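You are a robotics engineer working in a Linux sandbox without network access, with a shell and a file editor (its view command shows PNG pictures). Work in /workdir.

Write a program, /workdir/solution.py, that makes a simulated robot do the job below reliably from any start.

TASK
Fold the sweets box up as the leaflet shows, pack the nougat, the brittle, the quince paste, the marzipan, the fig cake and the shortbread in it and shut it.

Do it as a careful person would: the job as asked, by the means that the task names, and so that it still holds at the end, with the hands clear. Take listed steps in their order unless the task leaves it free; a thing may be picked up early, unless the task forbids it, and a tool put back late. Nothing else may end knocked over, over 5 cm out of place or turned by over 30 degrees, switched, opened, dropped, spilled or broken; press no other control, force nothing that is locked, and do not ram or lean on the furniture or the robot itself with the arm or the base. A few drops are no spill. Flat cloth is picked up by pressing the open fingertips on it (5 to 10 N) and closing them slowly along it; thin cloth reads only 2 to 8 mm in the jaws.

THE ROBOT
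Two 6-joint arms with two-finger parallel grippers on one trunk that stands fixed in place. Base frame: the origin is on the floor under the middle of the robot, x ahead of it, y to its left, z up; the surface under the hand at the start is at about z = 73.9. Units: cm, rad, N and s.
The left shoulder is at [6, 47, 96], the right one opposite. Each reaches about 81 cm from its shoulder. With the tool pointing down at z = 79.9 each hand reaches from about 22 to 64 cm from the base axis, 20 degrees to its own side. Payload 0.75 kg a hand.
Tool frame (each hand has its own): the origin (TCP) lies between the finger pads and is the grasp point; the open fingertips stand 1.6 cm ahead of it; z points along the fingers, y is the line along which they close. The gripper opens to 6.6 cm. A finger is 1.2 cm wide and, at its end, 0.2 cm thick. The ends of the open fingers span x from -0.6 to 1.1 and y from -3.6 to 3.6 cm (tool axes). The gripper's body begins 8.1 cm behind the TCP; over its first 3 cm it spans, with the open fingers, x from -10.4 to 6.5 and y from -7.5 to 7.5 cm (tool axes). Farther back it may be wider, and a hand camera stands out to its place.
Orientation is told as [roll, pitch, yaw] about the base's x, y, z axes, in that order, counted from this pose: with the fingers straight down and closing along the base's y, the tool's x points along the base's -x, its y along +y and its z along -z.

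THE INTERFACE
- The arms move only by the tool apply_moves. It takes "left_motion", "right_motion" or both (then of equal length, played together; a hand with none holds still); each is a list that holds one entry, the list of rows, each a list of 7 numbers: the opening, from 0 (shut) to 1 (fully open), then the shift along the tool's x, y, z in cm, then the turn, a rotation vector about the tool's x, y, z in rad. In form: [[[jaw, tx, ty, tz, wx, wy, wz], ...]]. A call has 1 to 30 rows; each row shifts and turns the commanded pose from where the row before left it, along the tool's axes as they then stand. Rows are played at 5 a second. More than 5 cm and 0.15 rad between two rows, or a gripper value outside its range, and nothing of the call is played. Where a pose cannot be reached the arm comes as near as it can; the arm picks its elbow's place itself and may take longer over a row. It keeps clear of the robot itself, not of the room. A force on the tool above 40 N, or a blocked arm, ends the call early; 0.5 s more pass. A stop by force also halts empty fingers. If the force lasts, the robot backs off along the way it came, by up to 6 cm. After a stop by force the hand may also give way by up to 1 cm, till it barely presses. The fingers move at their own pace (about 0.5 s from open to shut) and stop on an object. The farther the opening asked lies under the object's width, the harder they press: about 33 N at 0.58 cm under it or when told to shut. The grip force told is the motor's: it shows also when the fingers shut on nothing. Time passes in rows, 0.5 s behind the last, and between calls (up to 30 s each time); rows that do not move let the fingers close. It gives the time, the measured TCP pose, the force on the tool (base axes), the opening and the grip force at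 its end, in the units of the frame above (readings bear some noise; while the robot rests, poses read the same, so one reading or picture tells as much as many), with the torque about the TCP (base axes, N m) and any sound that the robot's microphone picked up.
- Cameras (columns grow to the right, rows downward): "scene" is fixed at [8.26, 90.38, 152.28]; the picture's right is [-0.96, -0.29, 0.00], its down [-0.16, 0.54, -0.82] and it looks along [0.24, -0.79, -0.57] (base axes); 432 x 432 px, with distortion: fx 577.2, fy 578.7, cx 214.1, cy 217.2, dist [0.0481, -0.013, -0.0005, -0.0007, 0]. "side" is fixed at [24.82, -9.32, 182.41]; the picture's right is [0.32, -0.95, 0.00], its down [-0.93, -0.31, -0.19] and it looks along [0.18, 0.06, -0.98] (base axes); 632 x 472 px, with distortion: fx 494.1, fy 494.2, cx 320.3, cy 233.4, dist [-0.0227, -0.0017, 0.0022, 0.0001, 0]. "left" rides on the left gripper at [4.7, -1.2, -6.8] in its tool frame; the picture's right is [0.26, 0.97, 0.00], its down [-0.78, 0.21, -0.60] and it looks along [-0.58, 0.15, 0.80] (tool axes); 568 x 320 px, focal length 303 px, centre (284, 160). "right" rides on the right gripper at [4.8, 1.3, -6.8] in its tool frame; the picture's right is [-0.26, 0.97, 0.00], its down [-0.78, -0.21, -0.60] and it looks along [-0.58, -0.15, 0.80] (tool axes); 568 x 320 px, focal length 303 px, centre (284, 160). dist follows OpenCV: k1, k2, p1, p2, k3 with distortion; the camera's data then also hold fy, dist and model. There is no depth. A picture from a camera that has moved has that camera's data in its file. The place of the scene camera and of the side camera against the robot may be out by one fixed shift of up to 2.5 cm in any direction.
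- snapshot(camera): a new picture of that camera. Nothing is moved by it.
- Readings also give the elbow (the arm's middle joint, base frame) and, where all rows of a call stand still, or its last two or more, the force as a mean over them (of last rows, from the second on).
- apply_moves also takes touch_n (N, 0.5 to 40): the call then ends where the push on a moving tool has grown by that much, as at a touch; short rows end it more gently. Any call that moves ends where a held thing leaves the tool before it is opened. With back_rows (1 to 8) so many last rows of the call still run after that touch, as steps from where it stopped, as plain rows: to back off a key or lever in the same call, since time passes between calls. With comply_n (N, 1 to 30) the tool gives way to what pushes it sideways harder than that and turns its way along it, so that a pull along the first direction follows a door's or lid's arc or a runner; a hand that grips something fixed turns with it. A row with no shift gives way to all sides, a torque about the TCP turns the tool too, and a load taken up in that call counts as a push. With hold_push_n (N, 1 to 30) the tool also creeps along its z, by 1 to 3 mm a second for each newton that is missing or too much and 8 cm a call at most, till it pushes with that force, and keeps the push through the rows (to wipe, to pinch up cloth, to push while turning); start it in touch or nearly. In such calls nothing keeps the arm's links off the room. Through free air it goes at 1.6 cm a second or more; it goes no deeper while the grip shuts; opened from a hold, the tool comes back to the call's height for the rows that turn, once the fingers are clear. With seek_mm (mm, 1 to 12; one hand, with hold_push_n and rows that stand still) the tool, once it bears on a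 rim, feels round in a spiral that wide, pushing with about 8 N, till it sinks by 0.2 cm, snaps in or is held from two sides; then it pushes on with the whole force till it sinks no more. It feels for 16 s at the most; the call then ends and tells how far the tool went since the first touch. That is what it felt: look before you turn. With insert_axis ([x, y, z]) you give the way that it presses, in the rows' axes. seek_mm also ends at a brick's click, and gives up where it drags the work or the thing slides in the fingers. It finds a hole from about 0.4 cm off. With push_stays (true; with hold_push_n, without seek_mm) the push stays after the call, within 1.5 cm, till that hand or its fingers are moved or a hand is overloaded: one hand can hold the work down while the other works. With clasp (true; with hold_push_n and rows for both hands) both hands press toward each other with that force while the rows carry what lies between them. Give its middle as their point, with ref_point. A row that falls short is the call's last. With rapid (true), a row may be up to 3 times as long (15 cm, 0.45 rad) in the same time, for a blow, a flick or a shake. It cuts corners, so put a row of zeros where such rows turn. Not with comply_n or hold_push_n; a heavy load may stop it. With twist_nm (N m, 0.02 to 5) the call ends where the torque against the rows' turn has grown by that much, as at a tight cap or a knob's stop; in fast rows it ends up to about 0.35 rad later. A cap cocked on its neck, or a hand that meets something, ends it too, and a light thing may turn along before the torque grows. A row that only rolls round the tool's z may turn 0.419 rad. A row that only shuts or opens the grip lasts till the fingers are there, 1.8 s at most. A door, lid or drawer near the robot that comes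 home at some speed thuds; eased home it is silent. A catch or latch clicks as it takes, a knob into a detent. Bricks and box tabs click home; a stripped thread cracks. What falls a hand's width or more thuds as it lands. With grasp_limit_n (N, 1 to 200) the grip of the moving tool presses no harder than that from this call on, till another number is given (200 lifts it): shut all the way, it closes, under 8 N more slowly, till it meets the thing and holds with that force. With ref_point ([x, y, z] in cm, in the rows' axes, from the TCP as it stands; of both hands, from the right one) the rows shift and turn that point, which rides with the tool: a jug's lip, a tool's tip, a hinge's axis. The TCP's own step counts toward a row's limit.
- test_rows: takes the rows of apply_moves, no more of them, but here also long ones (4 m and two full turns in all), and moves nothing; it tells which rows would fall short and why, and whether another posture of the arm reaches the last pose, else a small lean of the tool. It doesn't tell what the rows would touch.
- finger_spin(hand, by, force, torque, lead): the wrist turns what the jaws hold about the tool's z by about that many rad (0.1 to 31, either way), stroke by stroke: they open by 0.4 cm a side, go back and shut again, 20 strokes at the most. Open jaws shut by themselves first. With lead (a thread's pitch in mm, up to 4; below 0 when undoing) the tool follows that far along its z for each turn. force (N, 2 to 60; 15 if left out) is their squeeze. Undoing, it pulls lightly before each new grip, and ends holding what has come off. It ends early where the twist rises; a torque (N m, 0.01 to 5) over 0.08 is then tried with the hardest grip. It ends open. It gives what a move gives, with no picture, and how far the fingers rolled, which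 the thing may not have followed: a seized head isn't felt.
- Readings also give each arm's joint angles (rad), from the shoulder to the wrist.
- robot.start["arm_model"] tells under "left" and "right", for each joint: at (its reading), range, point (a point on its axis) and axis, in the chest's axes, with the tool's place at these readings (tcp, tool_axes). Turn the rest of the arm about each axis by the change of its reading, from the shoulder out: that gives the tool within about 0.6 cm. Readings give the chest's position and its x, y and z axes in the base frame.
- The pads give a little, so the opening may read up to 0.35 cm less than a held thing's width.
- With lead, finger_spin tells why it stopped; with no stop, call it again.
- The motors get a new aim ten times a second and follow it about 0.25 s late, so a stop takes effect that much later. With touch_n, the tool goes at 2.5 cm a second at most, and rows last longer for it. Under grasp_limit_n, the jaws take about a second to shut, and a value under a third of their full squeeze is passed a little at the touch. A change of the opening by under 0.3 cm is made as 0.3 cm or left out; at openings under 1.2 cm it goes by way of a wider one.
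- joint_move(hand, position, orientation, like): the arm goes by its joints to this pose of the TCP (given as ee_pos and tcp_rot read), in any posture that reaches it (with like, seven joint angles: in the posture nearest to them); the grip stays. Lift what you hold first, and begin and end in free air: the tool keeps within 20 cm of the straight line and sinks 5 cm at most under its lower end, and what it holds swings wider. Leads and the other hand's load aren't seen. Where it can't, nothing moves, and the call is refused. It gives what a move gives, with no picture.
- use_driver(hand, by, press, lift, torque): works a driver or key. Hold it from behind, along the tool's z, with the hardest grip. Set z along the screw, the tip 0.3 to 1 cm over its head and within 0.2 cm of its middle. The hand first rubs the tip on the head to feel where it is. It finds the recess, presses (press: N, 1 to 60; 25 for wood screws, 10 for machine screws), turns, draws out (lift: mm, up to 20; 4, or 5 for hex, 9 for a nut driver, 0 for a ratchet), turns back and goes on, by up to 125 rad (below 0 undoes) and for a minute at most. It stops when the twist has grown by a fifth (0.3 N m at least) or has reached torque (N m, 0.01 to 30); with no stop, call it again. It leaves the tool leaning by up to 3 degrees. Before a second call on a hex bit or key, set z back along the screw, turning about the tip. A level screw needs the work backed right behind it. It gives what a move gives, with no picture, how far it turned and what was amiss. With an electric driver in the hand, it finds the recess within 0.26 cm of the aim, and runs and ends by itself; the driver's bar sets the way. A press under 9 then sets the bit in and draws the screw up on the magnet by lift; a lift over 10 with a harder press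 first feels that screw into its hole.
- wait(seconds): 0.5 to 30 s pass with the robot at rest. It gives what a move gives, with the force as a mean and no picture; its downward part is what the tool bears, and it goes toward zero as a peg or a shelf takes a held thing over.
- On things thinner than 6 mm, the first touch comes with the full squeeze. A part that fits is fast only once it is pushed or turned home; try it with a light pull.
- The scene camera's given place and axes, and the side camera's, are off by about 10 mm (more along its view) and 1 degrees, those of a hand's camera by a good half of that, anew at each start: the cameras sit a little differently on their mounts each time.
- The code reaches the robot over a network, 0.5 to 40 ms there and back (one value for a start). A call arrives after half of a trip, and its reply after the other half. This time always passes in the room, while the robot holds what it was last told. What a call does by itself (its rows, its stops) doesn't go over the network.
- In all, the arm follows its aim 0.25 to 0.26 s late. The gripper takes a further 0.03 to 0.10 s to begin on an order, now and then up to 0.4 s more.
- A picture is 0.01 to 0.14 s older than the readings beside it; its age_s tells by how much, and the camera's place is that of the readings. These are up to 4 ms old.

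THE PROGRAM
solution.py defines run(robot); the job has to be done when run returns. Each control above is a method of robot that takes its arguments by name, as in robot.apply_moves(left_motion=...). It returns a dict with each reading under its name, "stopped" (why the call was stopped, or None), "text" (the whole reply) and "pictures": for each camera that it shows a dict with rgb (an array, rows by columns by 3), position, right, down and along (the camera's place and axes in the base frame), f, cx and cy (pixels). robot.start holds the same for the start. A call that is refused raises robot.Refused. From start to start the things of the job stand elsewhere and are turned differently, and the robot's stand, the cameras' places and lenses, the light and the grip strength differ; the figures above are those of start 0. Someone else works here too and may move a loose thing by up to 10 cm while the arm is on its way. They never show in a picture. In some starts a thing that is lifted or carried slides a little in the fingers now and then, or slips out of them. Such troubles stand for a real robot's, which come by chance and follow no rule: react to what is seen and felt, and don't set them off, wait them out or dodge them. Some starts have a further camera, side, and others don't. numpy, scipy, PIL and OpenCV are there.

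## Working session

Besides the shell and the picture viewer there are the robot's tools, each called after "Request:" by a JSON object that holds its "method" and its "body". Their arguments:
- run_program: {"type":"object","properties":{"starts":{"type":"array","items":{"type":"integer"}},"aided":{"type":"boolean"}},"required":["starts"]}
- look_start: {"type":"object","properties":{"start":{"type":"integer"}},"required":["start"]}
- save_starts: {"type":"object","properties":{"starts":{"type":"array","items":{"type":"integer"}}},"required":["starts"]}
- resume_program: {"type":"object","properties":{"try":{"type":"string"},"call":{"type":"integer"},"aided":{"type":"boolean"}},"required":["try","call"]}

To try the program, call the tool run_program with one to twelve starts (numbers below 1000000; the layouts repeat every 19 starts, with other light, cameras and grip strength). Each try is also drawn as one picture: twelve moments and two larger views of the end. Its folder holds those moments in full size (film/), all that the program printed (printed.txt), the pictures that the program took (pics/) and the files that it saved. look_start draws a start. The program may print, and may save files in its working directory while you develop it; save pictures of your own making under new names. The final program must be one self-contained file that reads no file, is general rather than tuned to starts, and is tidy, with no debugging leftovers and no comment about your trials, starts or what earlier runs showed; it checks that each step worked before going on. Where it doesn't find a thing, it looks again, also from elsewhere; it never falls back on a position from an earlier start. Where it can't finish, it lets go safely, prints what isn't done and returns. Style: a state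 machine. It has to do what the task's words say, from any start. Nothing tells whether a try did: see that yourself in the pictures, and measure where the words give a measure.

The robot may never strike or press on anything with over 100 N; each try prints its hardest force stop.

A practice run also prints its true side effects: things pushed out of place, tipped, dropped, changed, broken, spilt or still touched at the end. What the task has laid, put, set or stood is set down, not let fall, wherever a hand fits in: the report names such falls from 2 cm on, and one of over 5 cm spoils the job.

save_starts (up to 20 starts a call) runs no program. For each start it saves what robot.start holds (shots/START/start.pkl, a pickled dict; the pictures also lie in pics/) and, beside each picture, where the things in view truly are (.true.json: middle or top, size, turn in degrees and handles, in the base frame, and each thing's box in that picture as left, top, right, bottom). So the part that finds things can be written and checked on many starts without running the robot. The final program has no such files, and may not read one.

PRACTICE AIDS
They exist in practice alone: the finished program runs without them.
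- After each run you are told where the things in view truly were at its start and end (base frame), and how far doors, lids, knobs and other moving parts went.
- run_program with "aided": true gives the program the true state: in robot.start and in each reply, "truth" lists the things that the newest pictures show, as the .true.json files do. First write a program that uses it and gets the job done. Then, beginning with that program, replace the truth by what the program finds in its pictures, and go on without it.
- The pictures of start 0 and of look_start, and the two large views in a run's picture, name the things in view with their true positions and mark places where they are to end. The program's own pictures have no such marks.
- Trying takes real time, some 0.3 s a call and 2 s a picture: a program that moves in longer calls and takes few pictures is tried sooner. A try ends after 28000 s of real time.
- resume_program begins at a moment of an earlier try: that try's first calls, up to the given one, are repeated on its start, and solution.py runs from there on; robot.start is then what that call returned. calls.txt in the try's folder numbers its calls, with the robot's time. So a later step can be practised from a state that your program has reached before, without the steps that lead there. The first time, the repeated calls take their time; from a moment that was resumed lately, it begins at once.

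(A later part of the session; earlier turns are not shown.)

```bash
cd /workdir; for s in 1031 1033; do echo "##### $s"; grep -n "===\|!!!\|REFUSED" runs/113_start$s/dbg.txt | cut -c1-260; done; ls -la --time-style=full-iso runs/113_start1034/ | head
```

```text
##### 1031
1:=== ('survey',) call 0 sim 0 real 0 at 00:41:28 pics 0
19:=== ('bring', 'near side') call 30 sim 34 real 76 at 00:42:44 pics 14
69:=== ('raise_ear', 'near') call 78 sim 96 real 223 at 00:45:12 pics 18
91:=== ('fold_side', 'near') call 99 sim 122 real 295 at 00:46:24 pics 20
97:!!! fold_side near: the right hand does not hold the card
104:=== ('fold_side', 'near') call 110 sim 144 real 373 at 00:47:42 pics 20
124:!!! fold_side near: apply_moves ended early: stopped in row 4 (right hand): the force on the tool passed its limit at 47 N (the readings are from after the stop); the commanded pose is now the measured one
130:=== ('fold_side', 'near') call 130 sim 170 real 442 at 00:48:51 pics 24
144:!!! fold_side near: the box does not look as it should
148:=== ('fold_side', 'near') call 142 sim 186 real 486 at 00:49:34 pics 28
161:!!! fold_side near: the box does not look as it should
168:!!! Not done: fold_side near, turn_ear near back, turn_ear near front, bring far side, raise_ear far, fold_side far, turn_ear far back, turn_ear far front, bring curling, tip, curl, crease, bring front, roll_in, click, bring lid, raise_lid flat, lift_wing 
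169:=== end call 156 sim 204 real 535 at 00:50:23
##### 1033
1:=== ('survey',) call 0 sim 0 real 0 at 00:41:25 pics 0
5:- joint_move REFUSED it found no way there; nothing moved
6:- joint_move REFUSED it found no way there; nothing moved
21:=== ('bring', 'near side') call 29 sim 31 real 71 at 00:42:36 pics 13
40:=== ('raise_ear', 'near') call 47 sim 57 real 137 at 00:43:42 pics 15
62:=== ('fold_side', 'near') call 68 sim 84 real 209 at 00:44:54 pics 17
63:!!! fold_side near: the right hand cannot reach
69:=== ('fold_side', 'near') call 73 sim 91 real 227 at 00:45:11 pics 17
78:!!! fold_side near: the right hand cannot reach
84:=== ('fold_side', 'near') call 86 sim 107 real 261 at 00:45:46 pics 19
94:!!! fold_side near: the right hand cannot reach
100:=== ('fold_side', 'near') call 100 sim 124 real 297 at 00:46:22 pics 21
109:!!! fold_side near: the right hand cannot reach
118:!!! Not done: fold_side near, turn_ear near back, turn_ear near front, bring far side, raise_ear far, fold_side far, turn_ear far back, turn_ear far front, bring curling, tip, curl, crease, bring front, roll_in, click, bring lid, raise_lid flat, lift_wing 
119:=== end call 116 sim 143 real 335 at 00:47:00
total 1336
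drwxr-xr-x   6 agent agent    4096 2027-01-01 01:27:21.487577646 +0000 .
drwxr-xr-x 154 agent agent    4096 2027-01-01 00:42:39.534246433 +0000 ..
-rw-r--r--   1 agent agent   14608 1970-01-01 00:00:00.000000000 +0000 calls.txt
-rw-r--r--   1 agent agent   50268 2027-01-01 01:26:27.303575665 +0000 dbg.txt
drwxr-xr-x   2 agent agent    4096 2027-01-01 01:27:21.415577643 +0000 film
-rw-r--r--   1 agent agent 1171004 1970-01-01 00:00:00.000000000 +0000 film.png
drwxr-xr-x   2 agent agent    4096 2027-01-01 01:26:23.453839853 +0000 pics
-rw-r--r--   1 agent agent      51 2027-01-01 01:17:17.722181651 +0000 printed.txt
drwxr-xr-x   2 agent agent    4096 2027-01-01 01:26:23.459575525 +0000 snaps
```

```bash
cd /workdir; sed -n 1,430p src/d_job.py
```

```text
# ------------------------------------------------------------------------------------------------------ the job

X, Y = vec(1, 0, 0), vec(0, 1, 0)
SPAN = OPEN + 0.34
PARKED = {'left': vec(32, 36, 20), 'right': vec(33, -48, 24)}
STATIONS = {'near side': (41.5, -24.5, 7), 'far side': (35.5, -25.5, 15), 'curling': (38, -25, 0),
            'front': (34, -13.3, 0), 'lid': (33, -14.5, 14)}
EAR_TURNS = {'back': (-1, (3.5, 4.3), 166, 20, 91), 'front': (1, (2.4, 3.6), 160, 5, 83)}
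SPRUNG = {'front wall': 51, 'wall top': 35, 'inner wall': 73, 'near side': 80, 'far side': 80}
ROLLED_IN = {'front wall': 90, 'wall top': 82, 'inner wall': 98, 'near side': 89, 'far side': 89,
             'near front ear': 90, 'far front ear': 90}
LID_AJAR = {'back wall': 45, 'lid': 45, 'flap': 72}
SURVEY_VIEWS = {'right': ((-90, 0, 20, 8), (90, 0, 38, -10), (135, 60, 38, -22), (0, 120, 38, -22), (-45, 0, 38, 8)),
                'left': ((-135, 0, 38, 14), (-135, 300, 38, 14), (-90, 0, 38, 4), (0, 300, 38, 4), (-45, 240, 38, 4),
                         (-45, 240, 38, 14))}
TRAY_VIEWS = ((75, 0, -6), (20, -2, -5), (110, 3, -5), (-20, 0, 0))
FRONT_VIEWS = ((-20, 2, 3), (0, 0, 0), (-45, 0, -3), (45, -5, -3))
LID_VIEWS = ((70, 0, -20), (90, 0, -15), (120, -3, -17), (20, 0, -15))
LEFT_VIEWS = ((-45, 0, 3), (-70, 0, 2), (-100, -2, 3))
SWEET_VIEWS = ((44, 8), (44, 25), (32, 16), (56, 16), (44, 38))


class Job:
    """The states of the job. Each ends with a look at its work, and can begin anew with both hands free."""

    def __init__(self, robot):
        self.rig = Rig(robot)
        self.left, self.right = self.rig.left, self.rig.right
        self.box, self.cameras, self.sweets = Box(), {}, {}
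        self.held_down = self.view = None
        self.states = [('survey',),
                       ('bring', 'near side'), ('raise_ear', 'near'), ('fold_side', 'near'),
                       ('turn_ear', 'near', 'back'), ('turn_ear', 'near', 'front'),
                       ('bring', 'far side'), ('raise_ear', 'far'), ('fold_side', 'far'),
                       ('turn_ear', 'far', 'back'), ('turn_ear', 'far', 'front'),
                       ('bring', 'curling'), ('tip',), ('curl',), ('crease',),
                       ('bring', 'front'), ('roll_in',), ('click',),
                       ('bring', 'lid'), ('raise_lid', 'flat'), ('lift_wing', 'far wing'), ('lift_wing', 'near wing'),
                       ('press', 'flap'), ('press', 'far wing'), ('press', 'near wing'), ('raise_lid', 'folded'),
                       *[('pack', name) for name in SWEETS], ('shut',), ('check',)]
        self.index, self.failures = 0, Counter()

    def step(self):
        """Runs one state. A state may name an earlier one to go back to. False when the job is over."""
        state = self.states[self.index]
        try:
            earlier = getattr(self, state[0])(*state[1:])
        except Trouble as trouble:
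            print(f"{' '.join(state)}: {trouble}")
            earlier = state
            self.let_go()
        if earlier:
            self.failures[state] += 1
            if self.failures[state] > (7 if state == ('roll_in',) else 3):
                self.let_go()
                print('Not done:', ', '.join(' '.join(later) for later in self.states[self.index:]))
                return False
        self.index = self.states.index(earlier) if earlier else self.index + 1
        return self.index < len(self.states)

    def let_go(self):
        """Frees and parks both hands. A move by the joints also sets right a command that a stop has left amiss."""
        self.view = None
        for hand in (self.right, self.left):
            with suppress(Trouble):
                if hand is self.left and self.held_down:
                    self.unhold()
                elif hand.p[2] < 18 or hand.jaw < 1:
                    hand.release(OPEN if hand.opening() > 0.09 else 0, 4)
            with suppress(Trouble):
                hand.rise(PARKED[hand.name][2])
            with suppress(Trouble):
                self.park(hand)

    def park(self, hand):
        hand.rise(14)
        hand.jump(dict(p=PARKED[hand.name], R=TOOL_DOWN))

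    # --- looking

    def picture(self, hand, target, R, distance, lowest):
        """A view of the target from at least that far and that high, or None if the arm cannot get there."""
        camera = self.cameras[hand.name]
        for extra in (0, 4, 8, 12, 18):
            point = camera.aim(target, R, distance + extra)
            body = point['p'] + BODY @ R.T
            if point['p'][2] > lowest and (body[:, 0] < 55 + 0.35 * body[:, 2]).all() and hand.margin([point]) > 0.12:
                hand.rise(lowest, OPEN)
                with suppress(Refusal):
                    hand.jump(point, detour=False)
                    return camera.shoot()
        return None

    def look(self, views=TRAY_VIEWS, hand=None, **creases):
        """Measures the pose of the box, and the creases that are named with how far off they may be."""
        box = self.box
        creases = {name.replace('_', ' '): spread for name, spread in creases.items()}
        lowest = 15 + (LID + WALL) * sin(min(90, self.lid_slope())) * 0.8 * (hand is not self.left)
        seen = False
        for azimuth, u, v in views:
            R = turned(UP, box['yaw'] + azimuth) @ TOOL_DOWN
            view = self.picture(hand or self.right, box.at(u, v, 0), R, 36, lowest)
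            for slack, count in ((1, 70), (7, 300)) if view else ():
                spreads = {name: spread * min(2, slack) for name, spread in creases.items()}
                fit = BoxFit(view, box, dict(x=0.8 * slack, y=0.8 * slack, yaw=2.5 * slack, **spreads))
                if fit.by_area(count).by_edges().quality > 0.65:
                    box.update(fit.values())
                    self.view = view
                    if fit.doubt() < 4.5:
                        return box
                    seen = True
                    break
        if not seen:
            raise Trouble('the box does not look as it should')
        return box

    def survey(self):
        """Finds the blank, and from views of it how each arm and camera truly stands."""
        for hand in (self.left, self.right):
            hand.offsets = np.zeros(6)
            hand.anchor()
            hand.rise(14, OPEN)
            self.cameras[hand.name] = Camera(hand)
        self.park(self.left)
        views = [self.picture(self.right, vec(42, -22, 0), TOOL_DOWN, 44, 20)]
        if not views[0]:
            raise Trouble('the hand cannot get over the table')
        self.cameras['right'].learn_card(views)
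        views[0].refresh()
        self.box = Box(**BoxFit(views[0], Box(x=42, y=-19), dict(x=7, y=7, yaw=25)).by_area(300).values())
        for hand in (self.right, self.left):
            own = [self.picture(hand, self.box.at(0, v, 0), leaning(arc(X, Y, heading), lean, arc(Y, -X, azimuth)), 28, 11)
                   for azimuth, heading, lean, v in SURVEY_VIEWS[hand.name]]
            own = [view for view in own if view]
            self.park(hand)
            self.cameras[hand.name].learn_card(own)
            self.cameras[hand.name].learn_mount(own)
            views += own
        agreeing = calibrate(views, self.box)
        for hand in (self.left, self.right):
            hand.p, hand.R = hand.pose_at(hand.q)
        if min(agreeing) < (3 if self.failures['survey',] else 4):
            raise Trouble('the views of the blank do not agree')

    # --- moving and holding the box

    def is_at(self, pose, slack=1):
        return norm(self.box.pose[:2] - pose[:2]) < 1.3 * slack and abs(self.box['yaw'] - pose[2]) < 3.5 * slack

    def bring(self, station, slack=1):
        """Moves the box to where the hands reach the work: by a side wall, or dragged while it is flat."""
        goal = STATIONS[station]
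        if not self.view:
            self.look()
        for _ in range(5):
            if self.is_at(goal, slack):
                return
            self.unhold()
            side = next((side for side in ('far', 'near') if self.box[f'{side} side'] > 70), None)
            if side:
                self.take_side(side, goal)
                self.right.release(4, 7)
            else:
                self.drag(goal)
                self.left.move(dict(p=self.left.p + vec(0, 10, 2)))
            self.look()
        if not self.is_at(goal, slack):
            raise Trouble('the box does not stay where it is put')

    def begin(self, views=TRAY_VIEWS, hold=None, **creases):
        """The box as a state finds it: seen afresh after a mishap, at its station, and held down if asked for."""
        if not self.view:
            self.look(views, **creases)
        self.bring(next(state[1] for state in self.states[self.index::-1] if state[0] == 'bring'), 2.5)
        if hold and hold != self.held_down:
            pose = self.box.pose
            self.hold_down(hold)
            self.look(views, **dict.fromkeys(creases, 4))
            if not self.is_at(pose, 2):
                raise Trouble('the box has moved')
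        return self.box

    def drag(self, goal, force=11):
        box, end = self.box, self.box.placed(*goal)
        left, right = Blade(self.left, self.left.heading(box.at(0, 14, 0)), 40), Blade(self.right, X, 0)
        spots = [spot for spot in ((0, 12.6), (-6, 12.6), (-7, 18), (0, 18))
                 if self.left.margin([left.at(b.at(*spot, z)) for b, z in ((box, 9), (box, 0), (end, 0))]) > 0.08]
        tips = {left: spots[0], right: (np.clip(42 - box.at(0, -22, 0)[0], -6, 7), -22)} if spots else {right: (0, -9)}
        count = int(max(norm(end.at(*spot, 0) - box.at(*spot, 0)) for spot in tips.values()) / 1.5) + 2
        ways, ends = {}, {}
        for blade, spot in tips.items():
            points = [between(box, goal, i / count).at(*spot, CARD) for i in range(count + 1)]
            pull = force * (0.42 * unit(points[-1] - points[0]) - UP)
            blade.hover(points[0], 2)
            ways[blade.hand] = [blade.at(points[0], n=2), blade.at(points[0], -force * UP, n=2),
                                *[blade.at(p, pull) for p in points], dict(n=2)]
            ends[blade] = points[-1]
        self.rig.together(ways)
        lags = {blade: (p - blade.tip()) * vec(1, 1, 0) for blade, p in ends.items()}
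        self.rig.together({blade.hand: [dict(p=blade.hand.p + 0.8 * lags[blade], n=3), dict(n=2), dict(f=-force * UP),
                                        blade.at(p, n=2), blade.at(p + 9 * UP)] for blade, p in ends.items()})
        self.box = end

    def hold_down(self, hold):
        self.unhold()
        tip = self.box.at(*hold.place)
        blade = Blade(self.left, -self.box.V if hold.square else self.left.heading(tip), hold.lean)
        blade.hover(tip, 2.5, 9 if hold.square else 12)
        blade.press(tip, 12)
        self.held_down = hold

    def unhold(self):
        if self.held_down:
            self.held_down, p = None, self.left.p
            self.left.move(dict(f=ZERO, n=2), dict(p=p + vec(0, 1, 4)), dict(p=p + vec(0, 12, 10)))

    def take_side(self, side, goal):
        """Takes a side wall and carries the box by it. Returns the sign of the grip."""
        box, s, hand = self.box, SIDES[side], self.right
        count = int(norm(box.pose[:2] - goal[:2]) / 1.5 + abs(box['yaw'] - goal[2]) / 4) + 2

        def way(sign):
            return [on_side(between(box, goal, i / count), s, 88, sign, 0.4) for i in range(count + 1)]

        sign = hand.easiest(way, (1, -1))
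        hand.pinch(dict(way(sign)[0], p=on_side(box, s, box[f'{side} side'] + 2, sign)['p']), 4, 12)
        hand.move(*way(sign))
        hand.trim(1)
        self.box = box.placed(*goal)
        return sign

    # --- the side walls and their ears

    def pry(self, s, depth):
        """Presses a fingertip against the end of a back ear and lifts it by friction. True if it has not slid off."""
        hand, box, V = self.right, self.box, self.box.V
        blade, edge = Blade(hand, V, 12, OPEN), box.at(12.7 * s, -15.45, 0)
        push = (box.at(7 * s, 18.5, 0) - edge) / (18.5 + 15.45)
        blade.hover(edge - 0.7 * V, 1.5)
        hand.move(blade.at(edge - 0.7 * V + 0.1 * UP, n=3))
        for force in (1, 3, 5):
            if hand.force()[2] < 8:
                hand.move(blade.at(edge - 0.7 * V, -force * UP, n=2))
        low = edge + (blade.tip()[2] - depth) * UP
        hand.move(blade.at(low - 0.7 * V), blade.at(low + 0.5 * V, n=3), blade.at(low + 0.5 * V, 2 * push, n=2))
        touch = blade.tip()
        hand.move(blade.at(touch, 6 * push, n=2),
                  *[blade.at(touch + 5.6 * (V - arc(V, -UP, a)), (6 - a / 20) * arc(push, -UP, a))
                    for a in np.linspace(0, 32, 7)], {})
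        tip = blade.tip()
        hand.move(blade.at(tip - 0.5 * V, n=3), blade.at(edge - 1.5 * V + tip[2] * UP, n=2))
        return (tip - touch) @ V < 1.55

    def raise_ear(self, side):
        """Pries a back ear off the table, then gets a fingertip under it and bends it up."""
        s, name, hand = SIDES[side], f'{side} back ear', self.right
        box = self.begin(hold=blank_hold(7 * s))
        any(self.pry(s, depth) for depth in (0, 0.1, -0.06))
        blade = Blade(hand, box.V, 22, OPEN)

        def at(v, z, force=0, n=2):
            return blade.at(box.at(12.7 * s, v, z), force * box.V, n=n)

        hand.move(at(-16.7, 0.8, n=3), at(-16.6, 0.45))
        hand.trim(1)
        hand.move(at(-14.8, 0.45), at(-12.2, 1.3, 1), at(-10.9, 3, 1.5, 3), at(-9.6, 3.5, 1.5), {}, at(-15, 4), at(-17, 7))
        box[name] = 40
        return None if self.look(**{name: 25})[name] > 35 else ('raise_ear', side)

    def fold_side(self, side):
        """Takes the raised ear and by it folds the side wall well past upright, so that it stays."""
        s, name, ear, hand = SIDES[side], f'{side} side', f'{side} back ear', self.right
        box = self.begin(hold=blank_hold(7 * s), **{name: 35, ear: 30})
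        if box[name] > 74:
            return None
        if box[name] < 30 and box[ear] < 30:
            return 'raise_ear', side
        side_angle, ear_angle, where = box[name], box[ear], (1.4, 3.0)
        slant = angle_of(sin(side_angle), cos(side_angle) * sin(ear_angle))

        def way(sign):
            rising = [on_ear(box, s, -1, side_angle + t * (88 - side_angle), ear_angle * (1 - t), where, sign,
                             slant * (1 - t), -12 * t) for t in np.linspace(0, 1, 5)]
            return rising + [on_ear(box, s, -1, a, 0, where, sign, 0, -12 * (a < 115), f=-(2 + 0.12 * (a - 90)) * UP,
                                    m=-s * box.V * 0.4 * (a - 70) / 70) for a in np.linspace(97, 138, 7)]

        sign = hand.easiest(way, (1, -1))
        hand.pinch(way(sign)[0], 3.5, 9)
        hand.move(*way(sign)[1:])
        hand.check_pinch()
        self.rig.call('wait', seconds=6)
        hand.move(*[on_ear(box, s, -1, a, 0, where, sign, f=ZERO) for a in np.linspace(131, 82, 7)])
        hand.release(2.5, 8)
        box.update({name: 80, ear: 0})
        if self.look(**{name: 15, ear: 10})[name] < 72:
            raise Trouble('the side wall has not stayed up')
        return None

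    def turn_ear(self, side, end):
        """Turns an ear in. The back ears, on which the back wall could jam, go farther and longer."""
        s, name, hand = SIDES[side], f'{side} {end} ear', self.right
        way_end, where, top, rows, rest = EAR_TURNS[end]
        box = self.begin(hold=blank_hold(7 * s if end == 'back' else 2 - 3 * s), **{name: 40})
        upright = box[f'{side} side']

        def way(sign):
            return [on_ear(box, s, way_end, upright + (88 - upright) * min(1, 3 * t), box[name] + t * (top - box[name]),
                           where, sign) for t in np.linspace(0, 1, 9)]

        sign = hand.easiest(way, (1, -1))
        hand.pinch(way(sign)[0], 3.5, 11, 4)
        hand.move(*way(sign)[1:], dict(n=rows))
        hand.check_pinch()
        hand.move(*[on_ear(box, s, way_end, 84, a, where, sign) for a in np.linspace(top - 10, rest, 4)])
        hand.release(2.5, 7)
        box[name] = rest
        if self.look(**{name: 25})[name] < 45:
            raise Trouble('the ear has not stayed turned in')
        box[name] = rest

    # --- the front wall

    def tip(self):
        """Tips the tray onto its back wall by a front ear. That crease then keeps the lid off the table."""
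        self.unhold()
        hand, box = self.right, self.begin()
        hinge = box.at(0, -FLOOR, CARD / 2)

        def at(angle, sign, moment=0.0):
            grip = on_ear(box, 1, 1, box['far side'], box['far front ear'], (2.4, 3.6), sign)
            Q = turned(box.U, angle)
            return dict(p=hinge + Q @ (grip['p'] - hinge), R=Q @ grip['R'], f=ZERO, m=moment * box.U)

        def way(sign):
            return [at(a, sign, 0.2 * min(1, a / 30)) for a in np.linspace(0, 86, 13)]

        sign = hand.easiest(way, (1, -1))
        hand.pinch(at(0, sign), 3, 11)
        hand.move(*way(sign)[1:], dict(n=15), *[at(a, sign) for a in np.linspace(79, 0, 12)])
        hand.release(2.5, 7)
        box.update({'back wall': 22, 'lid': 8})
        self.look(LID_VIEWS, back_wall=12, lid=8)
        if box['back wall'] + box['lid'] < 20:
            raise Trouble('the lid has not stayed up')

    def hold_floor(self):
        """The right hand holds the floor down, leaving room for the left one at the front."""
        hand, box = self.right, self.box
        R = leaning(box.V, 28, box.U)
        point = dict(p=box.at(-2, -2.5, 0.55), R=R if R[:, 0] @ box.V > 0 else flipped(R))
        hand.hover(dict(point, p=point['p'] + 4 * UP), 0, 18)
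        hand.move(dict(point, n=2), dict(f=-7 * UP, n=2))
        hand.move(dict(f=-np.clip(25 - hand.force()[2], 7, 18) * UP, n=2))

    def curl(self):
        """The right hand lifts the tray, the left one gets under the inner wall and raises the front."""
        left, right = self.left, self.right
        if self.begin(FRONT_VIEWS, front_wall=15, inner_wall=8)['front wall'] > 22:
            return
        sign = self.take_side('near', STATIONS['curling'])
        box = self.box
        blade = Blade(left, -box.V, 48, OPEN)
        blade.hover(box.at(-3, 23.5, 0), 3)
        right.move(dict(on_side(box, -1, 88, sign, 6), n=4))
        left.move(blade.at(box.at(-3, 22, 1.6)), blade.at(box.at(-3, 18, 1.6), n=3))
        right.move(dict(on_side(box, -1, 88, sign, 1), n=4))
        right.release(4, 7)
        self.hold_floor()
        way = []
        for angle in (15, 25, 35, 45, 55, 65, 73, 73, 73):
            p, normal = under_inner_wall(box, -3, angle, 12, 3)
            way.append(blade.at(p, (2 + angle / 60) * normal))
        left.move(*way, blade.at(box.at(-3, 16, 7), n=3), blade.at(box.at(-3, 21, 7), n=2), blade.at(box.at(-3, 27, 13)),
                  blade.at(box.at(-6, 45, 16)))
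        right.move(dict(f=ZERO, n=2))
        box['front wall'] = 33
        if self.look(FRONT_VIEWS, front_wall=15, inner_wall=6)['front wall'] < 22:
            raise Trouble('the front wall has not stayed up')

    def crease(self):
        """Takes the inner wall, rolls it over to break its crease, and by it brings the box to the left hand."""
        hand, goal = self.right, STATIONS['front']
        box = self.begin(FRONT_VIEWS, front_wall=15, inner_wall=35)
        if box['inner wall'] > 55:
            return None
        if box['front wall'] < 15:
            return 'curl',
        front = box['front wall']

        def way(option):
            sign, slope = option
            p, R = on_inner_wall(box, front, front + box['inner wall'], sign)['p'], on_inner_wall(box, front, slope, sign)['R']
            return [dict(p=p - 4.5 * R[:, 2], R=R), dict(p=p, R=R),
                    *[on_inner_wall(box, front, a, sign, m=0.25 * box.U, f=-3 * UP) for a in np.linspace(slope + 6, 146, 10)],
                    *[on_inner_wall(box, a, 146, sign, m=0.35 * box.U, f=-9 * UP) for a in np.linspace(front, 14, 3)]]

        slope = next((slope for slope in (62, 66, 70) if max(hand.margin(way((s, slope))[:2]) for s in (1, -1)) > 0.03), 74)
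        option = hand.easiest(way, [(1, slope), (-1, slope)])
        sign = option[0]
        hand.pinch(way(option)[1], 4.5, 8, 4.5)
        hand.move(*way(option)[2:], dict(n=20))
        hand.check_pinch()
        hand.move(*[on_inner_wall(box, 14 + 16 * t, 141 - 41 * t, sign, f=ZERO) for t in np.linspace(0, 1, 6)],
                  *[on_inner_wall(between(box, goal, t), 30, 100, sign) for t in np.arange(1, 9) / 8])
        hand.trim(1)
        hand.release(3, 8)
        self.box = box.placed(*goal)
        self.box.update({'front wall': 23, 'wall top': 1, 'inner wall': 74})
        if self.look(FRONT_VIEWS, front_wall=10, inner_wall=20)['inner wall'] < 55:
            raise Trouble('the inner wall has not stayed bent')
        return None

    def roll_in(self):
        """Rolls the inner wall in over the ears and gets its tabs into their slots."""
        box = self.begin(FRONT_VIEWS, front_wall=30, inner_wall=15)
        if box['front wall'] > 78:
            return
        self.hold_floor()
        front = box['front wall']
        box.update(SPRUNG)
        self.rig.heard = ''
        self.fork(front)
        self.seat_tabs()
        self.left.release(OPEN, 11)
        self.left.move(dict(p=self.left.p + 5 * box.V, jaw=0, ramp=True))
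        self.press_home(-3)
        self.right.move(dict(f=ZERO, n=3))
        self.right.release(0, 5)
```

```bash
cd /workdir; for s in 1027 1028 1029 1030 1032 1034; do head -1 runs/113_start$s/dbg.txt; tail -1 runs/113_start$s/dbg.txt; done; echo; sed -n 60,128p runs/113_start1031/dbg.txt | cut -c1-230
```

```text
=== ('survey',) call 0 sim 0 real 0 at 00:42:40 pics 0
=== end call 674 sim 1036 real 2746 at 01:28:26
=== ('survey',) call 0 sim 0 real 0 at 00:42:30 pics 0
=== end call 579 sim 934 real 2500 at 01:24:11
=== ('survey',) call 0 sim 0 real 0 at 00:42:40 pics 0
=== end call 584 sim 917 real 2467 at 01:23:47
=== ('survey',) call 0 sim 0 real 0 at 00:41:27 pics 0
=== end call 625 sim 986 real 2663 at 01:25:50
=== ('survey',) call 0 sim 0 real 0 at 00:41:28 pics 0
=== end call 618 sim 963 real 2571 at 01:24:19
=== ('survey',) call 0 sim 0 real 0 at 00:42:31 pics 0
=== end call 634 sim 990 real 2636 at 01:26:27

70 86s hover.hover r[ -2.1 -22.1   2.3]e[-0.1 -0.1  0. ] F[1 0 1] j0.0 g24.3 
71 87s hover.trim r[ -1.9 -22.    2.2]e[ 0.1  0.  -0.1] F[-4  0  2] j0.0 g24.2 
72 87s hover.trim r[ -2.2 -22.    2.3]e[-0.2 -0.   0. ] F[ 5  0 -3] j0.0 g24.1 
73 90s drag.together l[-9.2 13.2  0.4]e[0.6 0.8 0. ] F[ 8 -3  9] j0.0 g23.1 r[ -1.9 -21.2   0.5]e[0.1 0.3 0.2] F[-4 -7 18] j0.0 g24.0 
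74 93s drag.together l[-9.6 12.8  8.9]e[ 0.2  0.4 -0.5] F[-1  0 -4] j0.0 g23.0 r[ -2.1 -21.5   9.3]e[-0.2 -0.1  0. ] F[ 0  0 -3] j0.0 g24.0 
75 94s _run_code.bring l[-4.4 22.6 11.7]e[0.3 0.3 0.3] F[ 3 -6 -2] j0.0 g22.7 
76 95s picture.rise r[ -2.  -21.9  15. ]e[-0.   0.1  0. ] F[-1  0 -4] j6.57 g0.0 
77 96s jump.swing r[ -7.3 -18.2  24. ] F[4 0 0] j6.57 g0.1 
   fit 78 q0.99 n150 d0.2 x=42.6 y=-24.3 y=4.8 | TRUE  
=== ('raise_ear', 'near') call 78 sim 96 real 223 at 00:45:12 pics 18
79 98s hover.hover l[-6.7 18.6  3.2]e[0.2 0.3 0.3] F[-3  4  3] j0.0 g23.3 
80 98s hover.trim l[-6.8 18.5  2.9]e[0.2 0.1 0. ] F[-1  1  2] j0.0 g23.0 
81 99s hover.trim l[-7.  18.5  2.8]e[ 0.   0.1 -0.1] F[-3  4  2] j0.0 g23.0 
82 101s hold_down.press l[-6.9 18.3  0.4]e[ 0.1 -0.1  0. ] F[-2  5 20] j0.0 g22.9 
83 102s jump.swing r[ -7.4 -18.3  23.9] F[-3 -1 -2] j6.57 g0.0 
   fit 84 q1.00 n138 d0.2 x=42.8 y=-24.4 y=4.7 | TRUE  
85 104s jump.swing r[-12.7 -12.8   9.1] F[0 0 3] j6.57 g0.2 
86 105s hover.hover r[-12.5 -12.7   2.4]e[0.2 0.1 0.1] F[2 0 2] j6.57 g0.0 
87 105s hover.trim r[-12.7 -12.8   2.2]e[ 0.  -0.  -0.1] F[ 1 -1  2] j6.57 g0.2 
88 106s hover.trim r[-12.6 -12.8   2.3]e[ 0.1 -0.   0.1] F[ 3  1 -3] j6.57 g0.0 
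89 107s <genexpr>.pry r[-12.7 -12.7   0.9]e[0.  0.  0.1] F[ 1 -1  2] j6.57 g0.0 
90 108s <genexpr>.pry r[-12.7 -12.7   0.9]e[0.  0.  0.1] F[ 0 -2 12] j6.57 g0.1 
91 110s <genexpr>.pry r[-12.2 -12.4   1. ]e[ 0.5 -0.8  0.1] F[ -1 -14   1] j6.61 g1.2 
92 112s <genexpr>.pry r[-12.2 -11.4   4.2]e[0.2 0.1 0.3] F[-1 -6 -1] j6.61 g1.4 
93 114s <genexpr>.pry r[-12.7 -13.6   4.4]e[ 0.  -0.   0.3] F[ 4  1 -3] j6.57 g0.1 
94 116s _run_code.raise_ear r[-13.  -13.4   1.8]e[-0.3 -0.   0.1] F[0 0 2] j6.57 g0.1 
95 116s raise_ear.trim r[-12.5 -13.3   1.8]e[0.2 0.1 0. ] F[-3  0  2] j6.57 g0.0 
96 120s _run_code.raise_ear r[-12.6 -13.7   8.5]e[0.1 0.  0.2] F[ 1  1 -4] j6.57 g0.0 
97 121s picture.rise r[-12.8 -14.   15.2]e[-0.1 -0.2  0.2] F[ 0  0 -3] j6.57 g0.0 
98 122s jump.swing r[ -7.2 -18.3  23.7] F[-4  0 -1] j6.57 g0.0 
   fit 99 q0.99 n152 d0.9 x=42.9 y=-24.3 y=5.1 nbe=50.8 | TRUE  
=== ('fold_side', 'near') call 99 sim 122 real 295 at 00:46:24 pics 20
100 123s hover.rise r[ -7.5 -18.3  23.7]e[ 0.  -0.1 -0.1] F[-4  0 -2] j3.46 g0.0 
101 125s jump.swing r[-11.4 -14.9   9. ] F[ 1 -1  2] j3.46 g0.1 
102 126s pinch.hover r[-11.5 -14.9   6.4]e[ 0.1 -0.   0. ] F[0 0 3] j3.46 g0.0 
103 128s fold_side.pinch r[-11.2 -11.9   2.4]e[ 0.3 -0.1 -0. ] F[ 1 -1  3] j0.19 g31.2 
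104 134s _run_code.fold_side r[ -9.  -14.1   0.4]e[ 0.3 -1.2 -0.7] F[-6 -7  6] j0.04 g31.3 
!!! fold_side near: the right hand does not hold the card
105 135s let_go.release r[ -6.2 -13.7   3.3]e[ 0.  -0.9 -0.5] F[-6 -4  0] j0.04 g31.5 
106 137s let_go.rise r[ -6.  -12.8  23.7]e[ 0.2  0.  -0.3] F[ 1 -1 -2] j0.04 g30.8 
107 139s jump.swing r[-11.8 -22.6  24.2] F[5 2 1] j0.27 g30.8 
108 142s let_go.unhold l[-6.1 30.2 10.6]e[ 0.1 -0.2  0.1] F[ 4 -4 -3] j0.0 g22.8 
109 143s let_go.rise l[-6.1 30.2 19.9]e[ 0.1 -0.2 -0.1] F[ 0  0 -3] j0.0 g23.1 
110 144s jump.swing l[-5.4 60.8 20.4] F[ 5 -3  1] j0.0 g23.3 
=== ('fold_side', 'near') call 110 sim 144 real 373 at 00:47:42 pics 20
111 146s picture.rise r[-11.9 -22.8  24.2]e[ 0.1 -0.1  0.2] F[4 0 1] j6.57 g0.1 
112 147s jump.swing r[ -7.1 -18.3  23.7] F[-4 -1 -1] j6.57 g0.0 
   fit 113 q0.01 n1 d30.0 x=42.9 y=-24.4 y=5.2 ns=5.0 nbe=50.8 | TRUE  
   fit 113 q0.66 n61 d70.0 x=24.5 y=-27.3 y=37.3 ns=0.0 nbe=50.8 | TRUE  
114 149s jump.swing r[-16.   -6.   24.1] F[3 2 2] j6.57 g0.0 
   fit 115 q0.41 n65 d3.7 x=27.2 y=-25.0 y=33.1 ns=10.8 nbe=56.6 | TRUE  
   fit 115 q0.38 n67 d3.1 x=27.7 y=-24.9 y=33.2 ns=-40.8 nbe=39.6 | TRUE  
116 152s jump.swing r[  4.1 -19.2  23.7] F[-5 -1 -1] j6.57 g0.1 
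   fit 117 q0.28 n43 d35.0 x=22.9 y=-28.0 y=40.8 ns=0.0 nbe=50.8 | TRUE  
   fit 117 q0.11 n23 d70.0 x=9.8 y=-14.2 y=45.7 ns=0.0 nbe=50.8 | TRUE  
118 155s jump.swing r[-11.5   8.3  24.1] F[1 3 1] j6.57 g0.0 
   fit 119 q0.38 n57 d20.6 x=26.9 y=-26.2 y=32.7 ns=-20.9 nbe=67.2 | TRUE  
   fit 119 q0.40 n58 d70.0 x=25.9 y=-24.3 y=32.7 ns=0.0 nbe=50.8 | TRUE  
120 157s hover.rise r[-11.6   8.4  24. ]e[-0.1  0.1  0.2] F[0 3 0] j0.0 g24.8 
121 159s jump.swing r[ 0.3 -9.1  9. ] F[-1  1  2] j0.0 g24.4 
122 160s hover.hover r[ 0.9 -9.2  2.8]e[0.7 0.4 0.5] F[ 1  1 17] j0.0 g24.5 
123 161s hover.trim r[ 0.9 -9.2  2.5]e[0.7 0.3 0.2] F[ 6  4 14] j0.0 g24.2 
124 161s hover.trim r[ 0.4 -9.4  2.3]e[ 0.4 -0.   0. ] F[9 3 9] j0.0 g24.2 
125 163s drag.together r[-0.1 -9.3  0.8]e[-12.7  -1.4   0.5] F[1 0 3] j0.0 g0.0 stopped in row 4 (right hand): the force on the tool passed its limit at 47 N (the readings are from after the stop); the commanded pose is now the me
!!! fold_side near: apply_moves ended early: stopped in row 4 (right hand): the force on the tool passed its limit at 47 N (the readings are from after the stop); the commanded pose is now the measured one
126 164s let_go.release r[-0.9 -9.1  4.5]e[-0.7 -0.3 -0.4] F[ 1  1 -3] j0.0 g0.0 
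127 166s let_go.rise r[-0.8 -9.  23.2]e[-0.6 -0.2 -0.8] F[ 0  1 -3] j0.0 g0.0 
128 168s jump.swing r[ -6.1 -21.   23.1] F[-3 -1 -2] j0.0 g0.0 
129 169s let_go.release l[44.3 45.6 25.1]e[ 0.2 -0.2  0.6] F[ 0  0 -3] j0.0 g23.4 
```

```bash
cd /workdir; sed -n 1,100p runs/113_start1033/dbg.txt | cut -c1-230
```

```text
=== ('survey',) call 0 sim 0 real 0 at 00:41:25 pics 0
3 2s jump.swing l[31.8 36.1 19.7] F[ 4 -2  1] j6.6 g0.2 
4 3s jump.swing r[ 24.6 -17.5  28.8] F[3 4 2] j6.6 g0.1 
6 5s jump.swing r[-7.  14.4 14.3] F[-3 -5  0] j6.6 g0.1 
- joint_move REFUSED it found no way there; nothing moved
- joint_move REFUSED it found no way there; nothing moved
8 8s jump.swing r[  9.2 -39.   10.7] F[ 2 -3 -2] j6.6 g0.1 
10 11s jump.swing r[ -0.3 -29.4  16.7] F[ 1  1 -3] j6.6 g0.0 
12 14s jump.swing r[-23.1   7.6  11.6] F[ 0 -6  0] j6.6 g0.1 
14 14s park.rise r[-23.1   7.6  12.8]e[-0.1 -0.4 -1.2] F[ 0  0 -4] j6.6 g0.1 
15 17s jump.swing r[  7.4 -27.2  23.6] F[4 0 1] j6.6 g0.1 
16 19s jump.swing l[-8.6 18.5 14.7] F[-3  7  1] j6.6 g0.0 
18 21s jump.swing l[-9.7 31.4  9.7] F[ 5 -4 -2] j6.6 g0.0 
20 24s jump.swing l[-18.2   7.7  11.9] F[-2  8  1] j6.6 g0.1 
22 26s jump.swing l[-19.2   2.9  10.6] F[ 2 -6 -2] j6.6 g0.1 
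24 28s jump.swing l[-9.9 14.7 10.5] F[-6  5  0] j6.6 g0.1 
26 29s jump.swing l[-9.7 25.2 10.2] F[ 6 -4 -3] j6.6 g0.0 
28 30s park.rise l[-9.9 24.7 12.2]e[-0.2  0.3 -1.8] F[ 1  0 -3] j6.6 g0.1 
29 31s jump.swing l[-33.4  46.3  19.6] F[ 4 -2  1] j6.6 g0.0 
   calibrated [4, 6] 11 [ 38.   -21.22 -27.74] | TRUE   [ 0.8  0.5 -0.3 -2.6  0.2 -1.5] [-0.5  0.1 -0.2  1.   0.7 -0.3]
=== ('bring', 'near side') call 29 sim 31 real 71 at 00:42:36 pics 13
30 36s jump.swing r[ -6.8 -18.1  21.9] F[4 2 1] j6.6 g0.0 
   fit 31 q1.00 n122 d0.2 x=37.9 y=-21.0 y=-27.5 | TRUE  
32 37s hover.rise l[-31.9  48.4  19.5]e[-0.2  0.1 -0.4] F[ 2 -1 -1] j0.0 g16.4 
33 39s jump.swing l[-0.5 12.6  7.3] F[-4  5  2] j0.0 g16.6 
34 40s hover.hover l[-0.7 12.8  0.6]e[-0.6  0.6 -1.8] F[-4  5  2] j0.0 g16.6 
35 40s hover.trim l[-0.2 12.6  1.3]e[-0.2  0.2 -1.2] F[ 1 -2 -3] j0.0 g16.9 
36 41s hover.trim l[-0.1 12.6  2. ]e[-0.1  0.1 -0.4] F[ 3 -4 -4] j0.0 g16.3 
37 42s hover.rise r[ -6.7 -18.2  21.8]e[-0.2 -0.2 -0.3] F[1 1 0] j0.0 g16.7 
38 44s jump.swing r[  6.8 -22.1   8.6] F[1 0 2] j0.0 g16.3 
39 45s hover.hover r[  6.7 -22.2   1.9]e[-0.5 -0.  -0.4] F[1 0 1] j0.0 g16.6 
40 46s hover.trim r[  7.1 -21.9   2.2]e[-0.   0.  -0.1] F[ 1  0 -3] j0.0 g16.1 
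41 47s hover.trim r[  7.2 -22.    2.3]e[-0.  -0.1  0. ] F[-2  0 -3] j0.0 g16.1 
42 51s drag.together l[-3.2  8.   0.5]e[-1.2 -0.4  0. ] F[ 3  4 12] j0.0 g16.7 r[ 23.3 -15.9   0.3]e[-0.  -0.4  0. ] F[-13   0  20] j0.0 g16.6 
43 54s drag.together l[-1.9  9.2  9.3]e[ 0.4  0.1 -0.1] F[ 1 -1 -4] j0.0 g17.0 r[ 23.  -16.    8.8]e[-0.4 -0.4 -0.5] F[ 0 -1 -3] j0.0 g16.9 
44 55s _run_code.bring l[ 1.4 22.4 11.7]e[ 0.2 -0.   0.3] F[ 4 -6 -3] j0.0 g16.6 
45 56s picture.rise r[  6.7 -22.2  14.5]e[-0.4 -0.3 -0.5] F[ 1  0 -3] j6.6 g0.1 
46 57s jump.swing r[ -6.9 -18.   22.3] F[5 0 0] j6.6 g0.0 
   fit 47 q0.98 n123 d0.2 x=40.7 y=-25.1 y=4.0 | TRUE  
=== ('raise_ear', 'near') call 47 sim 57 real 137 at 00:43:42 pics 15
48 59s jump.swing l[-6.6 18.5  9.7] F[-3  5  2] j0.0 g16.2 
49 60s hover.hover l[-6.7 18.4  3.5]e[0.3 0.1 0.6] F[-2  4  2] j0.0 g16.6 
50 61s hover.trim l[-6.8 18.2  3.2]e[ 0.2 -0.1  0.3] F[0 0 2] j0.0 g16.2 
51 62s hover.trim l[-6.9 18.4  2.9]e[ 0.1 -0.  -0. ] F[0 0 2] j0.0 g16.5 
52 64s hold_down.press l[-7.  18.3  0.5]e[-0.  -0.1  0.1] F[ 1 -4 15] j0.0 g16.9 
53 64s jump.swing r[ -6.9 -17.9  22.2] F[6 2 0] j6.6 g0.0 
   fit 54 q0.98 n118 d0.2 x=40.7 y=-25.1 y=3.9 | TRUE  
55 66s jump.swing r[-12.8 -12.8   9.1] F[1 0 3] j6.6 g0.1 
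56 67s hover.hover r[-12.8 -12.8   2.4]e[-0.1 -0.   0.2] F[2 0 2] j6.6 g0.0 
57 68s hover.trim r[-12.8 -12.8   2.2]e[-0.1 -0.1 -0. ] F[2 1 3] j6.6 g0.1 
58 69s hover.trim r[-12.7 -12.7   2.2]e[-0.   0.1 -0. ] F[-3  1  1] j6.6 g0.0 
59 70s <genexpr>.pry r[-12.7 -12.7   0.8]e[ 0.   0.1 -0. ] F[-4 -2  8] j6.6 g0.1 
60 72s <genexpr>.pry r[-12.5 -12.6   0.8]e[ 0.3 -1.  -0. ] F[ -9 -20  22] j6.61 g0.3 
61 74s <genexpr>.pry r[-12.5 -11.5   3.8]e[0.1 0.3 0. ] F[-3 -6 -2] j6.6 g0.1 
62 76s <genexpr>.pry r[-12.5 -13.5   3.7]e[ 0.2  0.1 -0. ] F[ 3  0 -4] j6.6 g0.0 
63 77s _run_code.raise_ear r[-12.6 -13.3   1.6]e[ 0.1  0.  -0.1] F[1 0 2] j6.6 g0.0 
64 78s raise_ear.trim r[-12.6 -13.4   1.8]e[ 0.1 -0.   0.1] F[ 3 -1 -4] j6.6 g0.0 
65 81s _run_code.raise_ear r[-12.8 -13.6   8.3]e[-0.1  0.2 -0. ] F[ 0  1 -4] j6.6 g0.0 
66 82s picture.rise r[-12.9 -13.7  15.1]e[-0.2  0.1  0.1] F[ 1  1 -3] j6.6 g0.1 
67 84s jump.swing r[ -7.  -17.9  21.9] F[-3 -1 -2] j6.6 g0.1 
   fit 68 q0.99 n134 d1.0 x=41.0 y=-24.6 y=3.7 nbe=44.2 | TRUE  
=== ('fold_side', 'near') call 68 sim 84 real 209 at 00:44:54 pics 17
!!! fold_side near: the right hand cannot reach
69 84s let_go.rise r[ -7.3 -18.5  24. ]e[-0.2 -0.1  0. ] F[ 1  0 -2] j6.6 g0.1 
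70 86s jump.swing r[ -9.7 -22.6  24. ] F[4 0 2] j6.6 g0.0 
71 88s let_go.unhold l[-6.8 29.7 10.3]e[-0.1 -0.1 -0.2] F[ 2 -4 -3] j0.0 g16.2 
72 90s let_go.rise l[-6.7 29.8 19.8]e[-0.  -0.  -0.2] F[ 0 -1 -4] j0.0 g16.3 
73 91s jump.swing l[-5.1 60.9 20.3] F[ 4 -2 -1] j0.0 g16.3 
=== ('fold_side', 'near') call 73 sim 91 real 227 at 00:45:11 pics 17
74 93s jump.swing r[ -6.9 -18.   22. ] F[-4  0 -1] j6.6 g0.0 
   fit 75 q0.98 n135 d1.1 x=41.0 y=-24.6 y=4.1 ns=0.9 nbe=44.2 | TRUE  
76 95s jump.swing l[-7.3 18.3  8.9] F[-3  4  1] j0.0 g16.4 
77 96s hover.hover l[-7.3 18.3  2.9]e[-0.3 -0.1 -0. ] F[-2  2  3] j0.0 g16.2 
78 97s hover.trim l[-7.  18.4  2.8]e[ 0.   0.  -0.1] F[ 1 -1  1] j0.0 g16.6 
79 99s hold_down.press l[-7.  18.4  0.5]e[-0.   0.1  0.1] F[ 0 -4 17] j0.0 g16.5 
80 100s jump.swing r[ -6.9 -17.8  22.1] F[ 0  0 -1] j6.6 g0.1 
   fit 81 q0.99 n133 d1.1 x=41.0 y=-24.7 y=3.9 ns=1.0 nbe=44.6 | TRUE  
!!! fold_side near: the right hand cannot reach
82 100s let_go.rise r[ -7.  -17.8  23.9]e[-0.2 -0.  -0.1] F[ 0  1 -2] j6.6 g0.1 
83 102s jump.swing r[ -9.7 -22.5  24.1] F[5 0 1] j6.6 g0.1 
84 104s let_go.unhold l[-6.3 30.5 10.2]e[-0.   0.1 -0.2] F[ 4 -4 -4] j0.0 g16.3 
85 106s let_go.rise l[-6.2 30.6 19.8]e[ 0.   0.2 -0.2] F[ 0 -2 -3] j0.0 g16.2 
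86 107s jump.swing l[-4.8 61.  20.2] F[ 4 -2  0] j0.0 g16.8 
=== ('fold_side', 'near') call 86 sim 107 real 261 at 00:45:46 pics 19
87 109s jump.swing r[ -7. -18.  22.] F[-3 -1  0] j6.6 g0.2 
   fit 88 q0.99 n138 d1.2 x=41.0 y=-24.6 y=3.9 ns=0.8 nbe=43.8 | TRUE  
89 111s jump.swing l[-7.2 18.4  9. ] F[-2  4  2] j0.0 g16.2 
90 112s hover.hover l[-7.  18.4  2.9]e[-0.  0.  0.] F[-2  4  2] j0.0 g16.4 
91 113s hover.trim l[-7.  18.2  2.9]e[-0.  -0.1  0. ] F[-1 -1  1] j0.0 g16.0 
92 113s hover.trim l[-7.1 18.3  2.9]e[-0.1 -0.1  0. ] F[ 2 -4 -3] j0.0 g16.6 
93 115s hold_down.press l[-7.  18.4  0.5]e[0.  0.  0.1] F[-2  0 17] j0.0 g16.7 
94 116s jump.swing r[ -6.7 -18.   22. ] F[4 1 0] j6.6 g0.0 
   fit 95 q1.00 n135 d1.1 x=41.1 y=-24.7 y=3.9 ns=1.1 nbe=43.9 | TRUE  
!!! fold_side near: the right hand cannot reach
96 117s let_go.rise r[ -7.1 -17.8  24. ]e[-0.2 -0.1  0. ] F[ 0  0 -4] j6.6 g0.0 
97 119s jump.swing r[ -9.8 -22.5  24.1] F[5 0 0] j6.6 g0.0 
98 121s let_go.unhold l[-6.1 30.3 10.3]e[ 0.2 -0.1 -0.1] F[ 3 -4 -3] j0.0 g16.3 
99 122s let_go.rise l[-6.1 30.5 19.9]e[ 0.1  0.1 -0.1] F[ 0 -1 -4] j0.0 g16.8 
100 124s jump.swing l[-5.2 60.9 20.2] F[ 5 -1  0] j0.0 g16.1 
=== ('fold_side', 'near') call 100 sim 124 real 297 at 00:46:22 pics 21
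```

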